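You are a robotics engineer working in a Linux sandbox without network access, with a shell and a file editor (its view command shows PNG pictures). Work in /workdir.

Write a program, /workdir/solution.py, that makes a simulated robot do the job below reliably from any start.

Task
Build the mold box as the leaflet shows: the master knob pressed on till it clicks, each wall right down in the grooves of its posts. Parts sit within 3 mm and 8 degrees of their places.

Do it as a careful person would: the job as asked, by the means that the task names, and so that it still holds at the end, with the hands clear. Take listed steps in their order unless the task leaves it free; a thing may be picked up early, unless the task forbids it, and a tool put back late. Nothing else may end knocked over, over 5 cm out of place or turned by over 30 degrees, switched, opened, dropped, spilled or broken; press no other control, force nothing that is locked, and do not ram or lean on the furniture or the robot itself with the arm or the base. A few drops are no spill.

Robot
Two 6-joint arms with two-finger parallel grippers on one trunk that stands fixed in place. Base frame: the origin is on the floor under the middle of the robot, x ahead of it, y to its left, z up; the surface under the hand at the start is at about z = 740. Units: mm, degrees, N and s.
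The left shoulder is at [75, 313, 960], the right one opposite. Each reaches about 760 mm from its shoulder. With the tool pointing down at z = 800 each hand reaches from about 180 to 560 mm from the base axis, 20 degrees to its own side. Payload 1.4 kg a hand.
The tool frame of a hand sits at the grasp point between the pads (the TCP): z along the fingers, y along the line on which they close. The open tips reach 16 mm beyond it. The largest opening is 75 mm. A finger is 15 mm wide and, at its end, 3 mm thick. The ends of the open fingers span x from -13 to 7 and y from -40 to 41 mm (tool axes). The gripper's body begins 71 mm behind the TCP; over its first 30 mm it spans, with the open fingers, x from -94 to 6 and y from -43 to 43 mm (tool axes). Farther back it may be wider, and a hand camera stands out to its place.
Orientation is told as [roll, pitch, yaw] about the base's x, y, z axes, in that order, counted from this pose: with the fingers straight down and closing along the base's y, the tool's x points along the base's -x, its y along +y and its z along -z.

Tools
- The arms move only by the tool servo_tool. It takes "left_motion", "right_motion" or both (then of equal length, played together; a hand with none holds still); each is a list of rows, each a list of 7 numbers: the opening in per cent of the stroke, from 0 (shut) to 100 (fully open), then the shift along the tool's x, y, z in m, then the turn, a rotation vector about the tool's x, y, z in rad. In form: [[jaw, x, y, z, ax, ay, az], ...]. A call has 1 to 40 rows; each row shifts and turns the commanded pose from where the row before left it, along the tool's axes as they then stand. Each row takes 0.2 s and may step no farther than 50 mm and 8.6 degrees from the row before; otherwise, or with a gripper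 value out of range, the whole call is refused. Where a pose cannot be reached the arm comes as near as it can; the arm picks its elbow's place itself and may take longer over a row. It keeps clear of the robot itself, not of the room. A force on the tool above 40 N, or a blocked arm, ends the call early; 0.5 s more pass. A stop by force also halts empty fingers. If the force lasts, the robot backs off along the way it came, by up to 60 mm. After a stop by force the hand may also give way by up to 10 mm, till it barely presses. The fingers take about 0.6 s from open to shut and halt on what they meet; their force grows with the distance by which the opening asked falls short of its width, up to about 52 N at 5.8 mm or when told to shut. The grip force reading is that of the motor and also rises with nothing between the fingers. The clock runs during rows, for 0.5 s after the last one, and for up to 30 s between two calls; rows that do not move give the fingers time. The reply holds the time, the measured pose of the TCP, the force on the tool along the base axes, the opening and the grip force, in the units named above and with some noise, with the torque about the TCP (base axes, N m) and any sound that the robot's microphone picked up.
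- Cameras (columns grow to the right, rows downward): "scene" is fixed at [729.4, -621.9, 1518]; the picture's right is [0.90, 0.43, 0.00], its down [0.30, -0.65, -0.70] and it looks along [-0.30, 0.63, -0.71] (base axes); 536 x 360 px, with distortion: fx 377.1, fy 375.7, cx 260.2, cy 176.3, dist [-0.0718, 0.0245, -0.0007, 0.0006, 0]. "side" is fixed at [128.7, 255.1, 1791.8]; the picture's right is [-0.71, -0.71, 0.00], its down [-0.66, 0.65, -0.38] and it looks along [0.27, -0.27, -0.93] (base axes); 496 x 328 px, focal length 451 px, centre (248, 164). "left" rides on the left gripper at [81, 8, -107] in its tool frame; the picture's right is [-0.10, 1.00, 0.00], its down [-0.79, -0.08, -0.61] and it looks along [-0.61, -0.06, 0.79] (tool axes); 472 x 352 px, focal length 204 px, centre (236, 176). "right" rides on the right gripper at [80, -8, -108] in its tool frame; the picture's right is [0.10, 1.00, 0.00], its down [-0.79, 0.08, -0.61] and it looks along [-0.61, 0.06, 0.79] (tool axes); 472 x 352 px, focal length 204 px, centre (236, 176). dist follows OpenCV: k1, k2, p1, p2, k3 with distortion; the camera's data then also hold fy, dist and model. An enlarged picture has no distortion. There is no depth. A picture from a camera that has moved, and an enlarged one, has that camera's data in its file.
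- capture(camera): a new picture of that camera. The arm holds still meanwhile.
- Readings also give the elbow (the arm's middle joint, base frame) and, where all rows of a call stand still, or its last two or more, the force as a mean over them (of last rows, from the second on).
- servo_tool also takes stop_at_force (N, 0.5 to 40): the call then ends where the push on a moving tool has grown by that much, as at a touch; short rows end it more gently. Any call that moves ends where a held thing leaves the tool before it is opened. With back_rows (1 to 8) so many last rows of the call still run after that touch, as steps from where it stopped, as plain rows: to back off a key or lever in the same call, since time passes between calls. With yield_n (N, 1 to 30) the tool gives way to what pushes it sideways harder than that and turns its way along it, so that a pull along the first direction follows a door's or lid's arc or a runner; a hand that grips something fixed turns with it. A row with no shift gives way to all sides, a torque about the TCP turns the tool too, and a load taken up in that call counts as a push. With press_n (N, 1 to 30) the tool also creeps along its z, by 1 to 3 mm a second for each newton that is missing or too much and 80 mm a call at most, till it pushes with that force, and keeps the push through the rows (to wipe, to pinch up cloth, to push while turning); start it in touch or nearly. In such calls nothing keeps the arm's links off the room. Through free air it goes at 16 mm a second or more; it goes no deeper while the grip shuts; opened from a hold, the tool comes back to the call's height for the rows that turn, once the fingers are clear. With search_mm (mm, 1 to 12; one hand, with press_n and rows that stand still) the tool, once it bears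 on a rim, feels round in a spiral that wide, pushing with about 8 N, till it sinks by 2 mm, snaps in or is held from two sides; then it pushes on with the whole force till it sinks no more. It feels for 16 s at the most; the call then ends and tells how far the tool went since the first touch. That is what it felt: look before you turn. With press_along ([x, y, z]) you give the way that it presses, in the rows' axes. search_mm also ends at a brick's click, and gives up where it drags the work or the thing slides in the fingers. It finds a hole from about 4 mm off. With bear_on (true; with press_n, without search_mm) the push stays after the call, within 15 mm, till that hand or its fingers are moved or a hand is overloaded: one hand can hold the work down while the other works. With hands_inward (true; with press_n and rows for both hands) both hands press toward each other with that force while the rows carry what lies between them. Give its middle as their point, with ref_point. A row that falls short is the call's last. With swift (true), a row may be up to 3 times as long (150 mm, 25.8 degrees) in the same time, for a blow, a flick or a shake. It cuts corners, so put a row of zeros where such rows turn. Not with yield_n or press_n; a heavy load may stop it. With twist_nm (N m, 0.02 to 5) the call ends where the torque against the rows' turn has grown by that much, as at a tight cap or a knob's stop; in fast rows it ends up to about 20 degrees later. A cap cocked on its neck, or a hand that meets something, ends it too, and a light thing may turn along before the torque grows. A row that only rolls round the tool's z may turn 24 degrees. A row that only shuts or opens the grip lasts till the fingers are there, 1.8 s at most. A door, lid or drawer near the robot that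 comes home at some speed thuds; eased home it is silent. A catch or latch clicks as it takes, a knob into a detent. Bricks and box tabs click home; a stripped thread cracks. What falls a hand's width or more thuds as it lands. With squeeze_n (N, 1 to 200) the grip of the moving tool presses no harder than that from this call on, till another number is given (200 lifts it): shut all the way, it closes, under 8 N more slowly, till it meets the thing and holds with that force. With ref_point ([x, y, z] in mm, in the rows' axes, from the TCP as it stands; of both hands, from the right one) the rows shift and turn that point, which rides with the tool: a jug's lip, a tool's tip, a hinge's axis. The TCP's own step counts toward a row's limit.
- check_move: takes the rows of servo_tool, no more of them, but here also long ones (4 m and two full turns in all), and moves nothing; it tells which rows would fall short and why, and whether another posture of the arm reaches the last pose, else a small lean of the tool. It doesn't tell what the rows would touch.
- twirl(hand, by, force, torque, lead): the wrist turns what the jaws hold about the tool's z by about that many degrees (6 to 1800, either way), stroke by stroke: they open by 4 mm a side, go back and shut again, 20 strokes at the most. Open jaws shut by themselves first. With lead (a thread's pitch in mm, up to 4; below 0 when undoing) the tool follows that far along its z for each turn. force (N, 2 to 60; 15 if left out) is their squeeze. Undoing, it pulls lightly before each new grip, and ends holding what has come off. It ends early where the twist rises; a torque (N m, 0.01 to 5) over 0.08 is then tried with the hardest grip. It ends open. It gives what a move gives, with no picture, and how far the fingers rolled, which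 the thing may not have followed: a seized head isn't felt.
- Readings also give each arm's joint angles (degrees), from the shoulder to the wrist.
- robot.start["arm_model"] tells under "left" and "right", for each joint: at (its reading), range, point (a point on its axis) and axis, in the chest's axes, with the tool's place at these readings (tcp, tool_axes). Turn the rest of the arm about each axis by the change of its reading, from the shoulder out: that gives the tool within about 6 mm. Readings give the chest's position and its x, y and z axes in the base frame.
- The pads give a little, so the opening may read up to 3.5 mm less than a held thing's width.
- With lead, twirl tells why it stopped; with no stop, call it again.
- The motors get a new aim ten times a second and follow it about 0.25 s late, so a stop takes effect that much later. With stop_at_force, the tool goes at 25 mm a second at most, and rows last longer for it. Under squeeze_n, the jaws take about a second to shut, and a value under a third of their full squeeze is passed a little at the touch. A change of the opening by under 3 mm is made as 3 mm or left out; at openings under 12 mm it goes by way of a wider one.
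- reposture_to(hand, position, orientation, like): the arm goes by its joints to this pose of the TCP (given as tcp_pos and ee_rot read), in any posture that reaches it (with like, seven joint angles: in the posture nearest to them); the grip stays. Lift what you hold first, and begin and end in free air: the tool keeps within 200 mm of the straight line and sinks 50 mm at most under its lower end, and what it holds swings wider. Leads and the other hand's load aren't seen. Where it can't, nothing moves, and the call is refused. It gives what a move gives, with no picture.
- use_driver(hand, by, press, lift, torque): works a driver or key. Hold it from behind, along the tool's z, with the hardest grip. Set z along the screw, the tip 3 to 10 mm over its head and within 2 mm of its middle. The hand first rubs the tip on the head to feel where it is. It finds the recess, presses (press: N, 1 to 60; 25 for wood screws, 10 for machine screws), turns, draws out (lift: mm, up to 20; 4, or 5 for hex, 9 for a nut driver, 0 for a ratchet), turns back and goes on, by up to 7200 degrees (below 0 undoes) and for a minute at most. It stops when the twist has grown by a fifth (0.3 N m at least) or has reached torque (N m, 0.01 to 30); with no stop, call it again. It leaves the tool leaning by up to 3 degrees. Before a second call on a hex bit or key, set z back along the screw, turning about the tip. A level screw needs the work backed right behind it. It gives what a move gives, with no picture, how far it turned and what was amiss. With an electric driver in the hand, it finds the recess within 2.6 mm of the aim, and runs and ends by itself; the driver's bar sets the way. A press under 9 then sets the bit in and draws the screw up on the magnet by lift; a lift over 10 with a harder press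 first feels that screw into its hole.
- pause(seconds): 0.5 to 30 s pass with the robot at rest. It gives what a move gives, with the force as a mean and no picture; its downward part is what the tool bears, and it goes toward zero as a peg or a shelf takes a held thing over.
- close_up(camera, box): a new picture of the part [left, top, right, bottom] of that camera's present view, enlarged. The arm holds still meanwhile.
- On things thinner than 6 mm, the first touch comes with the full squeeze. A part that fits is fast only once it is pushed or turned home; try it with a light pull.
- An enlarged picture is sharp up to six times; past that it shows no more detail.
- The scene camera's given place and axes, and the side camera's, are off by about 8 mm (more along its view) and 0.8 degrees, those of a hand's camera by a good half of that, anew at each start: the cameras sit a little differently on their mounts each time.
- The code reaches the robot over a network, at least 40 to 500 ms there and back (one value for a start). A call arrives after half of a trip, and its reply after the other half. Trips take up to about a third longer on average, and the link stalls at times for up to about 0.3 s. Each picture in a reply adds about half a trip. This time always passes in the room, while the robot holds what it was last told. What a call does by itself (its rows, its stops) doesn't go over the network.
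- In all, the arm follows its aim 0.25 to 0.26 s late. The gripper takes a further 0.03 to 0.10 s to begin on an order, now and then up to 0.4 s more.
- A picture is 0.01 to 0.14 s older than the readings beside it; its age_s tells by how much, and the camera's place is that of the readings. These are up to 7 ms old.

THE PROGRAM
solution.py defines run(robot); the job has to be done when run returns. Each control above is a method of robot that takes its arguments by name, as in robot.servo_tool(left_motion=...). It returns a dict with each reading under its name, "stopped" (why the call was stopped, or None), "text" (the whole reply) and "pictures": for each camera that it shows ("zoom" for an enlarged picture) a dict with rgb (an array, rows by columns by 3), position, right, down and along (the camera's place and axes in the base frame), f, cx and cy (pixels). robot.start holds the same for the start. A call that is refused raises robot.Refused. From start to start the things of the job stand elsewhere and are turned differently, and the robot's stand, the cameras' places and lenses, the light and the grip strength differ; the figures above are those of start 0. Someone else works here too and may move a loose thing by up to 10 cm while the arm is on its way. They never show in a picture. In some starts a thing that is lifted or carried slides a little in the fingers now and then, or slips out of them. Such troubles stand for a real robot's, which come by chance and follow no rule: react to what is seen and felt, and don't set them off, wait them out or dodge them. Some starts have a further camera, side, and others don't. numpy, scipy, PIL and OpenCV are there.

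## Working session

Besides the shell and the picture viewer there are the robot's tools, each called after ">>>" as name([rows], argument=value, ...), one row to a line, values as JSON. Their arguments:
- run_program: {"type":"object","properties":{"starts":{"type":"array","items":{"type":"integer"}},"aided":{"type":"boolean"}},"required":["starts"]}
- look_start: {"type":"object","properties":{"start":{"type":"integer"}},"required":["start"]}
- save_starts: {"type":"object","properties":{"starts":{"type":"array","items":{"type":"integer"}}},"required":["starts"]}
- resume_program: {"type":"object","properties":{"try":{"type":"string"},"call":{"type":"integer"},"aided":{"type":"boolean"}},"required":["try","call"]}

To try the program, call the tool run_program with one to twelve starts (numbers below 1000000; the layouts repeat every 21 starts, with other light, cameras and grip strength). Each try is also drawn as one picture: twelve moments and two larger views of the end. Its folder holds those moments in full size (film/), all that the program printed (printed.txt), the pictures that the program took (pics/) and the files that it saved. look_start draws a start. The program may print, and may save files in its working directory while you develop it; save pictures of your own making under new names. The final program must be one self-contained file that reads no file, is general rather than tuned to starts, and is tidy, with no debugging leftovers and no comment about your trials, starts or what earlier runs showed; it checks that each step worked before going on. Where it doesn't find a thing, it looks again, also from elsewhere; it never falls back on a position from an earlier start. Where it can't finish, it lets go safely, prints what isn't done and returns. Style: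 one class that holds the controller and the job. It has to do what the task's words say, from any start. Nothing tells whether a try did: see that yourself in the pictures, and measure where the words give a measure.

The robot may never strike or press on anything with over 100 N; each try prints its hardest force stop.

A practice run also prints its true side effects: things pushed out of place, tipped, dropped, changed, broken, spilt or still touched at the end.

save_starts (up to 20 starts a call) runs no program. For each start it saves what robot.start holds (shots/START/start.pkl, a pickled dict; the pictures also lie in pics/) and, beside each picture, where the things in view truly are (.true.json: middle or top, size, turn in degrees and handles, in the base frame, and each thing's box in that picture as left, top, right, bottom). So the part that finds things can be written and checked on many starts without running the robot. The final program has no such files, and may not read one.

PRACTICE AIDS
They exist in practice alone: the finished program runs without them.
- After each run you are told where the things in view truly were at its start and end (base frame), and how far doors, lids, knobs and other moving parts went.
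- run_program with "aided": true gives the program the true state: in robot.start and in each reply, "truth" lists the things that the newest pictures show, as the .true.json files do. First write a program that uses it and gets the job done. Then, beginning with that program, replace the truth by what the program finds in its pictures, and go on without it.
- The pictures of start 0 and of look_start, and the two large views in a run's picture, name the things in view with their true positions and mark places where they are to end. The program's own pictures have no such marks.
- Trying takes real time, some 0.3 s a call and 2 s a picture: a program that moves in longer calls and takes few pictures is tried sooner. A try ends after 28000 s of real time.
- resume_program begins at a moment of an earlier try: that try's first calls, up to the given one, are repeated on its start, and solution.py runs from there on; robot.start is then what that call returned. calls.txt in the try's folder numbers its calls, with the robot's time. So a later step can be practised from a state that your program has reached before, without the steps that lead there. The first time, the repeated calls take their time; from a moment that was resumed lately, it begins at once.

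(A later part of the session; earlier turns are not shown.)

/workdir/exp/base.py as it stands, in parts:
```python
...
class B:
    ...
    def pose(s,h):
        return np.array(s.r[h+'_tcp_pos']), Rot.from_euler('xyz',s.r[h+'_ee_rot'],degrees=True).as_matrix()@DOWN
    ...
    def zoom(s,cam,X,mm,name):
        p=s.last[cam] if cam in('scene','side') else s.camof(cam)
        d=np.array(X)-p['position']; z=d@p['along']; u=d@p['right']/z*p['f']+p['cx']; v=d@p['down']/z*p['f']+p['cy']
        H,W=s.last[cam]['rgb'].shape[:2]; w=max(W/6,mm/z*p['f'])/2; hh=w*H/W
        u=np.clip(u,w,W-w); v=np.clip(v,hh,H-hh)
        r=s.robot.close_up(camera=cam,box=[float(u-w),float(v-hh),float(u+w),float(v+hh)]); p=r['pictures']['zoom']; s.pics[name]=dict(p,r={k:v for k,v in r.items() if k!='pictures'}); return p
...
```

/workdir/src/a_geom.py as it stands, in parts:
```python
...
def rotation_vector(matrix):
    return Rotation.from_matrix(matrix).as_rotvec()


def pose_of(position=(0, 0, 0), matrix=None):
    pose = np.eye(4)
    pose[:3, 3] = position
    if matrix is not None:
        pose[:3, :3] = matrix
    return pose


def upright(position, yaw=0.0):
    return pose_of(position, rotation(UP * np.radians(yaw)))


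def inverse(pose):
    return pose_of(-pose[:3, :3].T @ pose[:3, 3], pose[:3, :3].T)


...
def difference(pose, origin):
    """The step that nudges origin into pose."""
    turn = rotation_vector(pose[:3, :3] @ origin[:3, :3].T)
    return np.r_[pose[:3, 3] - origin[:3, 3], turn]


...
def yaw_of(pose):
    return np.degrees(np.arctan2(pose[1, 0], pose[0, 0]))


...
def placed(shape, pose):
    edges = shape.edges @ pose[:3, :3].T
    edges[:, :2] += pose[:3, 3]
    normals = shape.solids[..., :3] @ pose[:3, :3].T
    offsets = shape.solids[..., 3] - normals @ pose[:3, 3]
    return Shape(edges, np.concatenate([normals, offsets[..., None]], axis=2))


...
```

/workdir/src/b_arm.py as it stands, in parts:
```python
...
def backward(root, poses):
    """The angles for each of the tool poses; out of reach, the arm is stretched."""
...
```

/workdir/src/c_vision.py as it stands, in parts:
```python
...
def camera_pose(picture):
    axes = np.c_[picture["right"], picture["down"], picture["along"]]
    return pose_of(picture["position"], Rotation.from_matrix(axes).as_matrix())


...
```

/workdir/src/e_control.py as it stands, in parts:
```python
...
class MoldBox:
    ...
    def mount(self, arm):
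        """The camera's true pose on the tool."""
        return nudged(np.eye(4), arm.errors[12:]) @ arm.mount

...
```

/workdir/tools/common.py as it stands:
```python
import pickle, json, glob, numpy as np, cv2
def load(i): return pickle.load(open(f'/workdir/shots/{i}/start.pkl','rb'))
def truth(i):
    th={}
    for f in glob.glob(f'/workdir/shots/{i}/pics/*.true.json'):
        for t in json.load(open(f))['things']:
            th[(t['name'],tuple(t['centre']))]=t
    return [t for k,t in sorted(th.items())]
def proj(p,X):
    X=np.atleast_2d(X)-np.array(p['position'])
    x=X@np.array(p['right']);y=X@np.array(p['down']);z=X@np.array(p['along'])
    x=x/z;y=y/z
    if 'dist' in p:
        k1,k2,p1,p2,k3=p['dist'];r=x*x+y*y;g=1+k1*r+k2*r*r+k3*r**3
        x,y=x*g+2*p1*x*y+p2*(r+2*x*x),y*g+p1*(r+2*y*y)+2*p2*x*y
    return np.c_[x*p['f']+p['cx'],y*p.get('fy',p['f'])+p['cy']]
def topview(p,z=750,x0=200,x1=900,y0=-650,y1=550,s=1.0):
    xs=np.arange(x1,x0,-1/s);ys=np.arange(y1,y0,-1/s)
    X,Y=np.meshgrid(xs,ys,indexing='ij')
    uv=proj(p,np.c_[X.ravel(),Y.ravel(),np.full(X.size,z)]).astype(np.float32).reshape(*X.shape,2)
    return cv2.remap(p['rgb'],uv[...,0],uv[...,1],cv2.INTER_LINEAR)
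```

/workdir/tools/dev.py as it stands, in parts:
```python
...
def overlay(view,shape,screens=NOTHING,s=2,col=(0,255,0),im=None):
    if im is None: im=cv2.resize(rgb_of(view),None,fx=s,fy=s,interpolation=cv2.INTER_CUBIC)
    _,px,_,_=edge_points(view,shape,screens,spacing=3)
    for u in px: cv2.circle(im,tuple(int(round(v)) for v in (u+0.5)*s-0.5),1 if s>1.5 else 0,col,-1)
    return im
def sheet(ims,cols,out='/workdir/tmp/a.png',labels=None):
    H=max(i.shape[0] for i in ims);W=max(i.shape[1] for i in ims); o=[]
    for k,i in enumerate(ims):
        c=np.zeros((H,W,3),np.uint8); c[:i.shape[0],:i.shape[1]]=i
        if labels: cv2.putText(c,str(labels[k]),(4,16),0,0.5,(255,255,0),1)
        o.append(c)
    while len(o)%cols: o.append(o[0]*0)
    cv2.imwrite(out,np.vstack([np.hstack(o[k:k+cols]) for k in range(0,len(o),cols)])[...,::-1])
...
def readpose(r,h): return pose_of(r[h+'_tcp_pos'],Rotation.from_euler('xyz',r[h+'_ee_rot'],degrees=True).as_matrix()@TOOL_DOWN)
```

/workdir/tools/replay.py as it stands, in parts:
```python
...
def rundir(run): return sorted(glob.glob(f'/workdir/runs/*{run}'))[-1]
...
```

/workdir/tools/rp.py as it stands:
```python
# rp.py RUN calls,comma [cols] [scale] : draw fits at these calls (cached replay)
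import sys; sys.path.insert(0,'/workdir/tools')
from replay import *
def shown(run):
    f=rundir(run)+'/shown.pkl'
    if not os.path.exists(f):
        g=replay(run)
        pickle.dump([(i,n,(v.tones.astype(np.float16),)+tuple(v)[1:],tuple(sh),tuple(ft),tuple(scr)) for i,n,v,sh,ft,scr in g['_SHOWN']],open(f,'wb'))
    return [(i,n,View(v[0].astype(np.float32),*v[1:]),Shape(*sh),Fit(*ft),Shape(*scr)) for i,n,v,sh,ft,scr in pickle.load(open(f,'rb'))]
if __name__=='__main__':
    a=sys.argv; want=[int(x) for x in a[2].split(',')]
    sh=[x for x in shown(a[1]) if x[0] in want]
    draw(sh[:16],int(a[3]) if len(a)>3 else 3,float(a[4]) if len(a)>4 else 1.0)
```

View /workdir/tmp/a.png

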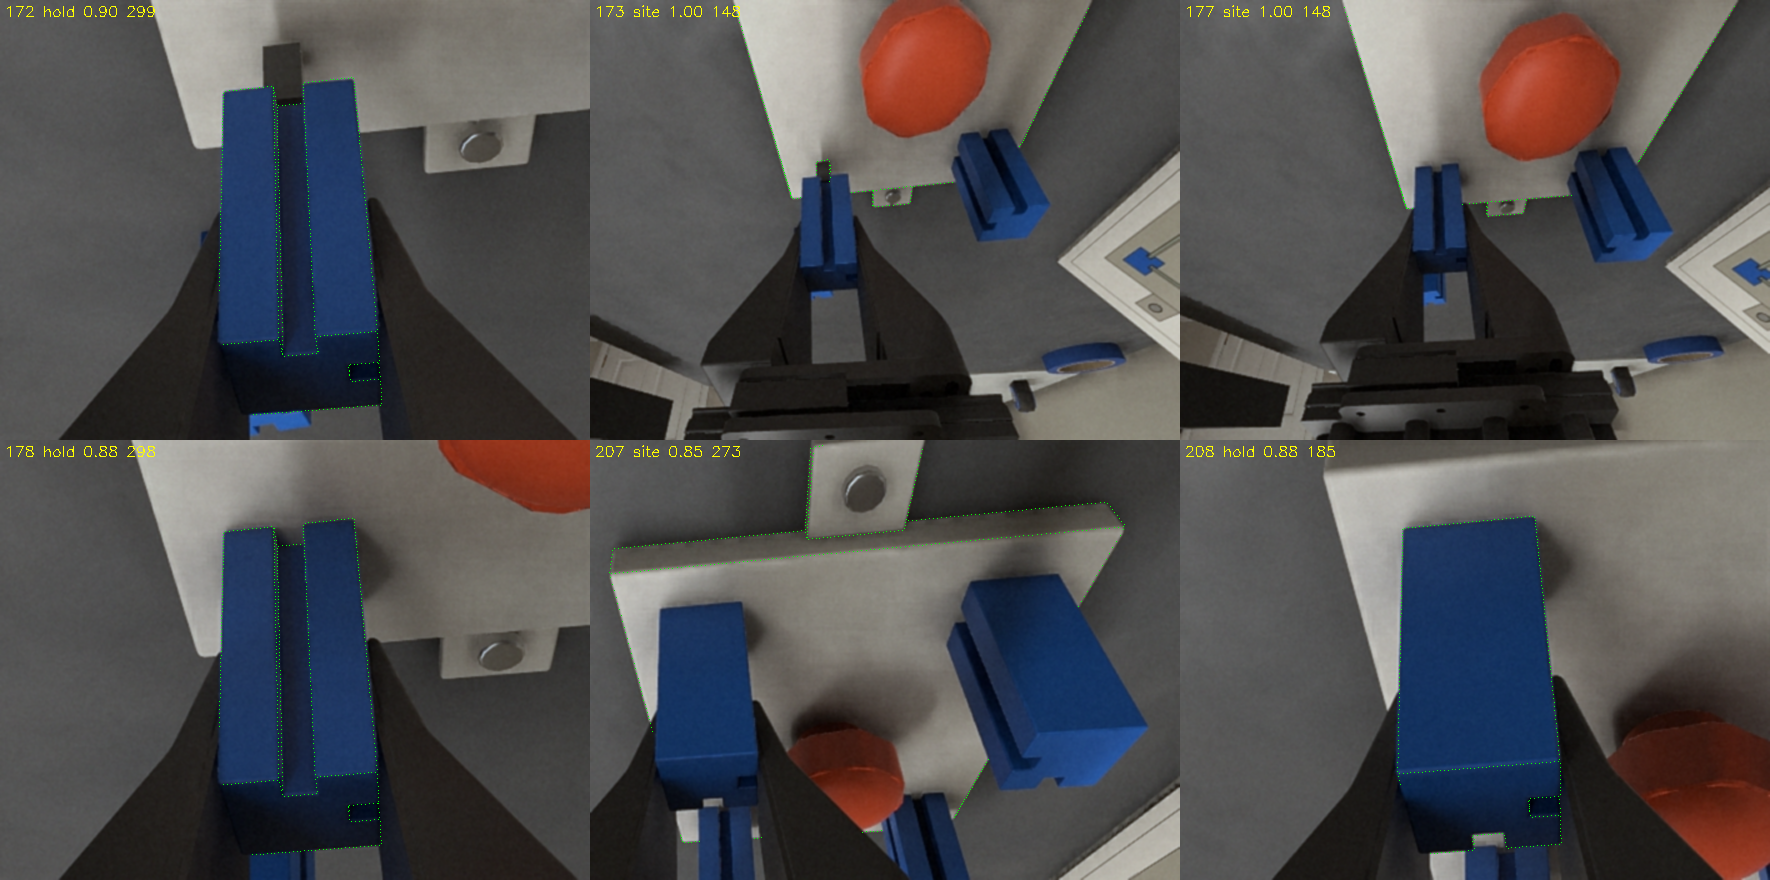

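```bash
cd /workdir && cat > exp/m9.py <<'E'
import sys; sys.path.insert(0,'/workdir/tools')
from rp import *
S={x[0]:x for x in shown('016_start0')}
start,calls=pickle.load(open(rundir('016_start0')+'/calls.pkl','rb'))
ims=[]
for a,b in ((172,173),(178,177),(202,203),(208,207),(115,116),(121,120),(143,144),(149,148)):
    _,_,vh,sh,fh,_=S[a]; _,_,vp,sp,fp,_=S[b]
    post_c=inverse(vh.pose)@fh.pose; plate_c=inverse(vp.pose)@fp.pose
    rel=inverse(plate_c)@post_c
    pa,pb=[list(calls[k-1][2]['pictures'].values())[0] for k in (a,b)]
    print(a,b,rel[:3,3],yaw_of(rel).round(1),'cam moved',difference(camera_pose(pa),camera_pose(pb))*[1,1,1,57,57,57], vh.f,vp.f)
    if a in (172,202):
        ims.append(overlay(vh,placed(sp,vh.pose@plate_c),placed(sh,fh.pose),s=1.5)); ims.append(overlay(vp,placed(sh,vp.pose@post_c),s=1.5))
sheet(ims,2)
E
python3 exp/m9.py
```

```text
172 173 [-38.33 -52.17  19.89] 0.1 cam moved [ 0.  -0.1  0.1 -0.  -0.  -0. ] 690.0 244.0
178 177 [-40.03 -52.5    0.4 ] 0.3 cam moved [ 0.  0.  0.  0. -0.  0.] 689.3 229.3
202 203 [-39.02  51.04  19.43] -90.1 cam moved [ 0.1  0.   0.1  0.  -0.  -0. ] 699.8 473.3
208 207 [-40.19  51.52   0.28] -90.1 cam moved [-0.1  0.   0.   0.   0.   0. ] 699.8 436.0
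115 116 [41.19 51.65 19.21] 179.5 cam moved [ 0.  0.  0. -0. -0. -0.] 664.1 348.1
121 120 [40.86 52.36  0.31] -179.6 cam moved [ 0.  0.  0. -0. -0.  0.] 674.8 333.2
143 144 [ 40.12 -52.11  20.6 ] 90.2 cam moved [ 0.    0.    0.    0.   -0.01 -0.  ] 614.1 304.5
149 148 [ 39.72 -52.45   2.  ] 89.4 cam moved [ 0.  0.  0.  0. -0.  0.] 614.9 288.0
```

View /workdir/tmp/a.png

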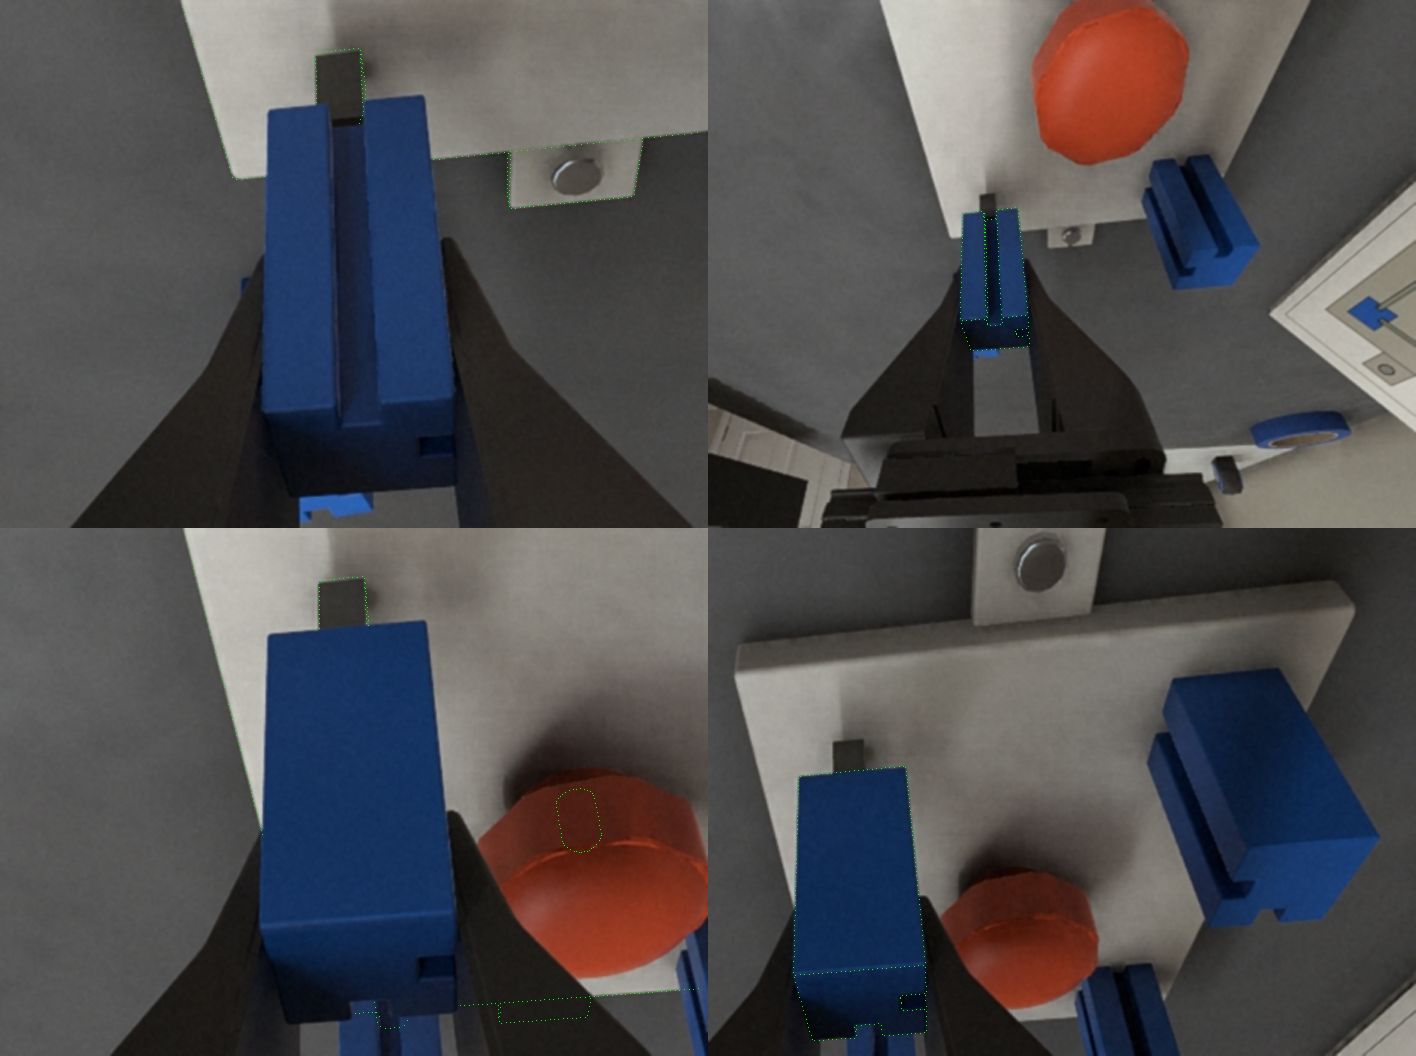

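```bash
cd /workdir && cat > exp/m10.py <<'E'
import sys; sys.path.insert(0,'/workdir/tools')
from replay import *
start,calls=pickle.load(open(rundir('016_start0')+'/calls.pkl','rb'))
last=start; prev=None
M={h:inverse(readpose(start,h))@camera_pose(start['pictures'][h]) for h in ('left','right')}
n=0
for i,(name,kw,r) in enumerate(calls,1):
    if name=='servo_tool': last=r; fresh=True
    elif fresh and i>56:
        fresh=False; h=kw['camera']; p=list(r['pictures'].values())[0]
        seen=camera_pose(p)@inverse(M[h]); d=inverse(readpose(last,h))@seen
        w=difference(seen,readpose(last,h))
        n+=1
        if n%2: print(i,h[0],'tool',d[:3,3],np.degrees(rotation_vector(d[:3,:3])),'world',w[:3],last[h+'_gripper_width'])
print(p.keys(), p['position'],p['right'])
E
python3 exp/m10.py
```

```text
59 r tool [ 0.03 -0.6   0.69] [0.02 0.04 0.07] world [ 0.46 -0.49 -0.63] 59.0
68 r tool [-0.64 -0.15  0.21] [ 0.06 -0.07  0.06] world [0.68 0.08 0.09] 39.9
75 r tool [-2.66  0.25 -0.06] [ 0.03 -0.52 -0.01] world [1.57 1.91 1.01] 39.7
83 r tool [-0.78 -0.04  0.19] [ 0.04 -0.07  0.01] world [0.59 0.53 0.11] 39.7
96 l tool [-0.12  1.78  0.49] [ 0.07  0.14 -0.03] world [ 1.79 -0.28 -0.36] 39.9
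104 l tool [-0.55  2.38  0.17] [ 0.05  0.08 -0.02] world [ 2.39 -0.54  0.11] 21.2
111 l tool [-0.37 -0.06  0.13] [ 0.05 -0.01 -0.02] world [ 0.39 -0.08  0.05] 21.0
120 l tool [-0.47 -0.    0.3 ] [-0.01  0.02 -0.  ] world [ 0.55 -0.01 -0.08] 21.0
130 r tool [-0.53 -0.41  0.04] [ 0.05 -0.03  0.03] world [ 0.41 -0.48  0.23] 39.7
135 r tool [-0.66 -0.55 -0.11] [ 0.06 -0.03  0.08] world [ 0.52 -0.55  0.42] 21.2
143 r tool [-0.54 -0.1  -0.57] [ 0.04 -0.06  0.09] world [ 0.16 -0.11  0.77] 21.2
155 l tool [ 0.11 -0.28  0.23] [ 0.07 -0.01 -0.05] world [ 0.07 -0.28 -0.25] 40.1
161 l tool [ 0.35 -0.6  -0.23] [ 0.11 -0.02  0.01] world [-0.2 -0.7  0.1] 21.2
168 l tool [-0.16  1.35  1.11] [ 0.12  0.22 -0.07] world [ 1.36 -0.58 -0.94] 21.0
177 l tool [-0.1   2.07  0.68] [ 0.13  0.14 -0.02] world [ 2.06 -0.38 -0.58] 21.0
186 l tool [-0.14  1.53  1.03] [ 0.14  0.18 -0.  ] world [ 1.62 -0.3  -0.83] 40.1
191 l tool [-0.78  1.72  0.77] [ 0.09  0.18 -0.03] world [ 1.71 -1.06 -0.31] 21.2
199 l tool [-0.37  1.77  0.76] [ 0.12  0.18 -0.05] world [ 1.77 -0.62 -0.57] 21.2
207 l tool [-0.07  1.91  0.54] [0.09 0.2  0.  ] world [ 1.92 -0.26 -0.47] 21.2
dict_keys(['position', 'right', 'down', 'along', 'f', 'cx', 'cy', 'age_s', 'rgb']) [342.5 394.3 870.2] [0.97 0.21 0.08]
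```

```bash
cd /workdir && cat > exp/m10.py <<'E'
import sys; sys.path.insert(0,'/workdir/tools')
from replay import *
start,calls=pickle.load(open(rundir('016_start0')+'/calls.pkl','rb'))
last=start
M={h:inverse(readpose(start,h))@camera_pose(start['pictures'][h]) for h in ('left','right')}
print(M['left'][:3,3])
for i,(name,kw,r) in enumerate(calls,1):
    if name=='servo_tool': last=r; fresh=True
    elif fresh:
        fresh=False; h=kw['camera']; p=list(r['pictures'].values())[0]
        if h=='right': continue
        seen=camera_pose(p)@inverse(M[h]); R=readpose(last,h); d=inverse(R)@seen
        root=upright((60,300,960.)); q=np.degrees(backward(root,R)); q2=np.degrees(backward(root,seen))
        print(i,np.array(last[h+'_tcp_pos']).round(),np.array(last[h+'_ee_rot']).round(),'d',d[:3,3].round(1),'dq',(q2-q).round(2),last['chest position'],last[h+'_contact_force'])
print(np.array(p['right'])*1000, last.keys())
E
python3 exp/m10.py
```

```text
[  80.49    6.79 -107.37]
31 [ 401.  149. 1045.] [ -0. -19. -15.] d [-0.7  0.4  0.4] dq [ 0.07  0.23 -0.28  0.1   0.02 -0.02] [0.2, 0.0, 960.0] [-1.5, 1.2, -1.7]
36 [428.  93. 931.] [  1. -26. -29.] d [-0.5  0.5  0.5] dq [ 0.07  0.22 -0.26  0.11 -0.   -0.03] [0.2, 0.0, 960.0] [-0.7, 0.3, 0.7]
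38 [431.  20. 917.] [ -0. -26.  11.] d [ 1.  -0.9  0.4] dq [-0.14  0.01  0.16 -0.22 -0.   -0.03] [0.2, 0.0, 960.0] [2.4, -1.7, 2.9]
40 [433.  86. 879.] [  1. -36. -29.] d [0.2 0.5 1.1] dq [ 0.11  0.27 -0.16  0.02 -0.15 -0.11] [0.2, 0.0, 960.0] [3.7, -2.9, 0.3]
42 [480. 131. 913.] [  1. -25. -69.] d [-0.7  1.7  0.8] dq [ 0.04  0.58 -0.83  0.38  0.01 -0.04] [0.2, 0.0, 960.0] [-3.3, -0.1, -0.4]
44 [ 432.  148. 1052.] [  1. -40. -16.] d [-0.3  0.1  1.2] dq [ 0.1   0.2  -0.06 -0.12 -0.19 -0.09] [0.2, 0.0, 960.0] [1.5, -0.4, 1.3]
46 [ 402.  149. 1044.] [  0. -19. -16.] d [-0.6  0.1  0.7] dq [ 0.02  0.19 -0.15 -0.01  0.01  0.01] [0.2, 0.0, 960.0] [0.8, -0.3, 1.5]
49 [ 401.  149. 1044.] [  0. -19. -16.] d [-0.7  0.1  0.6] dq [ 0.03  0.24 -0.23  0.05  0.   -0.  ] [0.2, 0.0, 960.0] [0.5, -0.2, 0.9]
52 [ 432.  146. 1051.] [  0. -41. -15.] d [-0.3  0.8  0.9] dq [ 0.19  0.23 -0.18  0.04 -0.17 -0.12] [0.2, 0.0, 960.0] [1.5, -1.2, 3.0]
54 [342. 300. 989.] [ 1. -3. -0.] d [ 0.5 -0.   0.4] dq [ 0.03 -0.01  0.12 -0.01 -0.05  0.02] [0.2, 0.0, 960.0] [3.2, -0.1, 2.0]
96 [ 414. -132.  832.] [  1. -25. -90.] d [-0.1  1.8  0.5] dq [ 0.12  0.93 -1.76  1.01 -0.01 -0.13] [0.2, 0.0, 960.0] [1.7, -1.3, 1.2]
99 [ 415. -141.  779.] [  1. -25. -90.] d [0.2 2.6 0.6] dq [ 0.2   1.06 -2.01  1.14 -0.08 -0.21] [0.2, 0.0, 960.0] [-7.1, 9.1, 1.1]
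104 [ 417. -138.  829.] [  1. -25. -90.] d [-0.6  2.4  0.2] dq [ 0.15  1.44 -2.88  1.57 -0.04 -0.15] [0.2, 0.0, 960.0] [-8.8, 9.8, -1.0]
106 [562.  96. 834.] [  0. -25.  -2.] d [-0.3 -0.1  0.4] dq [ 0.02  0.13 -0.19  0.06 -0.06  0.01] [0.2, 0.0, 960.0] [4.3, -2.0, 1.1]
111 [563. 100. 806.] [  0. -27.  -2.] d [-0.4 -0.1  0.1] dq [ 0.03  0.06 -0.13  0.03 -0.06 -0.01] [0.2, 0.0, 960.0] [0.3, -0.6, 0.6]
115 [563. 101. 809.] [ -0. -25.  -2.] d [-0.5 -0.2  0.5] dq [ 0.03  0.25 -0.43  0.21 -0.05  0.01] [0.2, 0.0, 960.0] [-0.1, 0.0, 1.6]
120 [563. 102. 790.] [  0. -24.  -1.] d [-0.5 -0.   0.3] dq [ 0.02  0.17 -0.32  0.16 -0.   -0.01] [0.2, 0.0, 960.0] [-2.5, 0.7, 1.5]
155 [369.  -3. 830.] [ -1. -20.  19.] d [ 0.1 -0.3  0.2] dq [-0.01  0.01  0.06 -0.13 -0.02  0.04] [0.2, 0.0, 960.0] [-0.4, 0.1, 1.2]
158 [370.  -7. 776.] [ -0. -21.  19.] d [-0.  -0.6  0.1] dq [-0.    0.08 -0.13  0.   -0.05  0.02] [0.2, 0.0, 960.0] [0.9, -1.7, 3.0]
161 [371.  -5. 827.] [ -0. -21.  19.] d [ 0.4 -0.6 -0.2] dq [-0.07 -0.02  0.02 -0.09 -0.02  0.03] [0.2, 0.0, 960.0] [-4.5, 4.2, -2.2]
163 [480.  -5. 833.] [  2. -18. -91.] d [-0.4  2.1  0.4] dq [ 0.08  0.99 -1.84  1.    0.02 -0.07] [0.2, 0.0, 960.0] [-4.3, 3.1, 0.9]
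168 [482.  -4. 807.] [  2. -21. -92.] d [-0.2  1.3  1.1] dq [-0.01  0.8  -1.34  0.77  0.12  0.01] [0.2, 0.0, 960.0] [1.6, -1.3, 0.7]
172 [482.  -5. 807.] [  1. -21. -92.] d [-0.1  1.9  0.8] dq [ 0.05  0.81 -1.41  0.77  0.07 -0.06] [0.2, 0.0, 960.0] [1.7, -0.9, 0.4]
177 [480.  -6. 788.] [  0. -21. -91.] d [-0.1  2.1  0.7] dq [ 0.08  0.87 -1.58  0.93  0.02 -0.12] [0.2, 0.0, 960.0] [0.7, -0.9, 0.3]
183 [465. -72. 832.] [  1. -26. -80.] d [-0.2  1.8  0.6] dq [ 0.12  0.8  -1.46  0.86 -0.03 -0.13] [0.2, 0.0, 960.0] [-5.8, 5.6, 1.2]
186 [464. -80. 779.] [  2. -26. -81.] d [-0.1  1.5  1. ] dq [ 0.09  0.82 -1.47  0.9  -0.04 -0.14] [0.2, 0.0, 960.0] [2.4, -1.9, 0.9]
189 [464. -79. 827.] [  1. -26. -80.] d [-1.2  1.9 -0. ] dq [ 0.07  1.03 -2.16  1.35 -0.01 -0.14] [0.2, 0.0, 960.0] [-1.8, 1.5, -2.5]
191 [485.  98. 834.] [  2. -25. -92.] d [-0.8  1.7  0.8] dq [-0.09  0.61 -1.02  0.55  0.15  0.06] [0.2, 0.0, 960.0] [-5.4, 1.0, 0.6]
196 [482.  96. 813.] [  1. -20. -91.] d [-0.   1.6  0.5] dq [ 0.04  0.57 -0.96  0.58  0.06 -0.04] [0.2, 0.0, 960.0] [0.3, -0.6, 0.0]
199 [481.  96. 812.] [  1. -20. -91.] d [-0.4  1.8  0.8] dq [-0.02  0.65 -1.06  0.6   0.11  0.01] [0.2, 0.0, 960.0] [1.4, -0.4, 0.7]
202 [481.  96. 811.] [  1. -20. -91.] d [-0.5  1.6  0.8] dq [-0.04  0.65 -1.07  0.64  0.12  0.05] [0.2, 0.0, 960.0] [3.9, -1.4, 0.3]
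207 [480.  96. 792.] [  0. -20. -90.] d [-0.1  1.9  0.5] dq [ 0.01  0.6  -1.02  0.6   0.14 -0.07] [0.1, 0.0, 960.0] [0.9, -0.3, 3.5]
213 [372. 268. 839.] [  1. -40. -74.] d [0.  1.3 1.2] dq [-0.16  0.47 -0.4  -0.03  0.13  0.16] [0.2, 0.0, 960.0] [1.1, -0.2, 1.1]
[973.8 214.3  77.2] dict_keys(['stopped', 'text', 'time', 'left_tcp_pos', 'left_ee_rot', 'left_contact_force', 'left_ft_torque', 'left_gripper_width', 'left_grasp_force', 'left_joint angles', 'left_elbow', 'right_tcp_pos', 'right_ee_rot', 'right_contact_force', 'right_ft_torque', 'right_gripper_width', 'right_grasp_force', 'right_joint angles', 'right_elbow', "left joints allow a turn about the tool's z of", 'chest position', 'chest axes', 'pictures'])
```

```bash
cd /workdir && cat > exp/m11.py <<'E'
import sys; sys.path.insert(0,'/workdir/tools')
from replay import *
from common import load
for i in range(0,8):
    s=load(i); chest=pose_of(s["chest position"], np.array(s["chest axes"]).T)
    for h in ('left','right'):
        m=s['arm_model'][h]; T=chest@pose_of(m['tcp'],Rotation.from_matrix(np.array(m['tool_axes']).T).as_matrix()); C=camera_pose(s['pictures'][h]); R=readpose(s,h)
        print(i,h[0],'read-model',difference(R,T)*[1,1,1,57.3,57.3,57.3],'mount(model)',(inverse(T)@C)[:3,3],'mount(read)',(inverse(R)@C)[:3,3],np.degrees(rotation_vector((inverse(T)@C)[:3,:3])))
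start,calls=pickle.load(open(rundir('016_start0')+'/calls.pkl','rb'))
for h in ('left','right'):
    A=[];b=[];last=start;rot=[]
    for name,kw,r in calls:
        if name=='servo_tool': last=r; fresh=True
        elif fresh and kw['camera']==h:
            fresh=False; C=camera_pose(list(r['pictures'].values())[0]); R=readpose(last,h)
            A.append(np.c_[R[:3,:3],np.eye(3)]); b.append(C[:3,3]-R[:3,3])
    x=np.linalg.lstsq(np.vstack(A),np.concatenate(b),rcond=None)[0]; res=(np.vstack(A)@x-np.concatenate(b)).reshape(-1,3)
    print(h,x,'rms',res.std(0),np.median(abs(res),0))
E
python3 exp/m11.py
```

```text
0 l read-model [-0.01  0.1   0.    0.02  0.02  0.04] mount(model) [  80.46    6.81 -107.4 ] mount(read) [  80.49    6.79 -107.37] [-28.54 -31.33  91.89]
0 r read-model [-0.17  0.09  0.1   0.03 -0.01 -0.02] mount(model) [  80.02   -7.22 -108.24] mount(read) [  79.82   -7.28 -108.16] [-30.67 -27.71  81.21]
1 l read-model [ 0.2   0.1  -0.1   0.02  0.    0.03] mount(model) [  78.58    8.41 -108.2 ] mount(read) [  78.78    8.39 -108.29] [-28.49 -31.43  91.71]
1 r read-model [-0.1   0.2  -0.1   0.02  0.02 -0.  ] mount(model) [  80.24   -7.39 -108.1 ] mount(read) [  80.18   -7.56 -108.18] [-30.64 -27.77  81.05]
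2 l read-model [ 0.1  -0.2  -0.1  -0.03  0.01  0.03] mount(model) [  79.87    6.23 -108.54] mount(read) [  79.98    6.41 -108.63] [-28.39 -31.41  91.76]
2 r read-model [ 0.2  -0.1   0.    0.    0.03 -0.02] mount(model) [  79.14   -7.51 -108.24] mount(read) [  79.39   -7.43 -108.2 ] [-30.52 -27.74  81.11]
3 l read-model [ 0.2  -0.1   0.   -0.02  0.03 -0.01] mount(model) [  78.76    8.34 -108.36] mount(read) [  79.01    8.39 -108.32] [-28.41 -31.28  91.83]
3 r read-model [ 0.1  -0.1  -0.1  -0.04  0.01 -0.02] mount(model) [  80.07   -7.4  -108.45] mount(read) [  80.18   -7.41 -108.53] [-30.57 -27.62  81.16]
4 l read-model [ 0.1   0.1   0.   -0.04  0.01  0.01] mount(model) [  78.65    7.14 -108.38] mount(read) [  78.77    6.98 -108.37] [-28.44 -31.41  91.79]
4 r read-model [-0.1  -0.1  -0.1   0.02 -0.03  0.04] mount(model) [  79.96   -7.19 -108.3 ] mount(read) [  79.81   -6.99 -108.44] [-30.55 -27.77  81.13]
5 l read-model [-0.2   0.1   0.2   0.02  0.01 -0.04] mount(model) [  80.22    6.35 -108.67] mount(read) [  80.03    6.24 -108.46] [-28.47 -31.4   91.73]
5 r read-model [ 0.    0.3   0.4  -0.03  0.03  0.03] mount(model) [  78.95   -7.67 -108.29] mount(read) [  79.02   -8.   -107.84] [-30.61 -27.75  81.05]
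6 l read-model [-0.1  -0.1   0.    0.02 -0.01  0.  ] mount(model) [  81.39    8.42 -108.54] mount(read) [  81.28    8.56 -108.55] [-28.48 -31.37  91.73]
6 r read-model [-0.2  -0.1   0.   -0.01  0.02  0.05] mount(model) [  79.85   -8.71 -108.33] mount(read) [  79.69   -8.56 -108.3 ] [-30.6  -27.73  81.08]
7 l read-model [ 0.    0.1   0.    0.01 -0.    0.04] mount(model) [  81.37    8.53 -108.56] mount(read) [  81.37    8.51 -108.56] [-28.43 -31.4   91.73]
7 r read-model [ 0.    0.1   0.2  -0.02 -0.01 -0.03] mount(model) [  79.5    -8.6  -108.21] mount(read) [  79.49   -8.77 -108.01] [-30.51 -27.73  81.08]
left [  81.18    7.95 -107.23    0.91   -1.24    0.18] rms [0.31 0.24 0.3 ] [0.24 0.12 0.14]
right [  79.81   -7.75 -107.58    0.1     0.61    0.51] rms [0.3  0.45 0.46] [0.16 0.35 0.26]
```

```bash
cd /workdir && python3 tools/rp.py 016_start0 213,214,56 4 0.95 && python3 - <<'E'
import cv2,glob
a=cv2.imread('/workdir/tmp/a.png')
f=sorted(glob.glob('/workdir/runs/016_start0/pics/*zoom.png'))[-2:]
import numpy as np
b=np.hstack([cv2.resize(cv2.imread(x),None,fx=1.6,fy=1.6) for x in f])
cv2.imwrite('/workdir/tmp/b.png',b)
E
```

```text
(no output)
```

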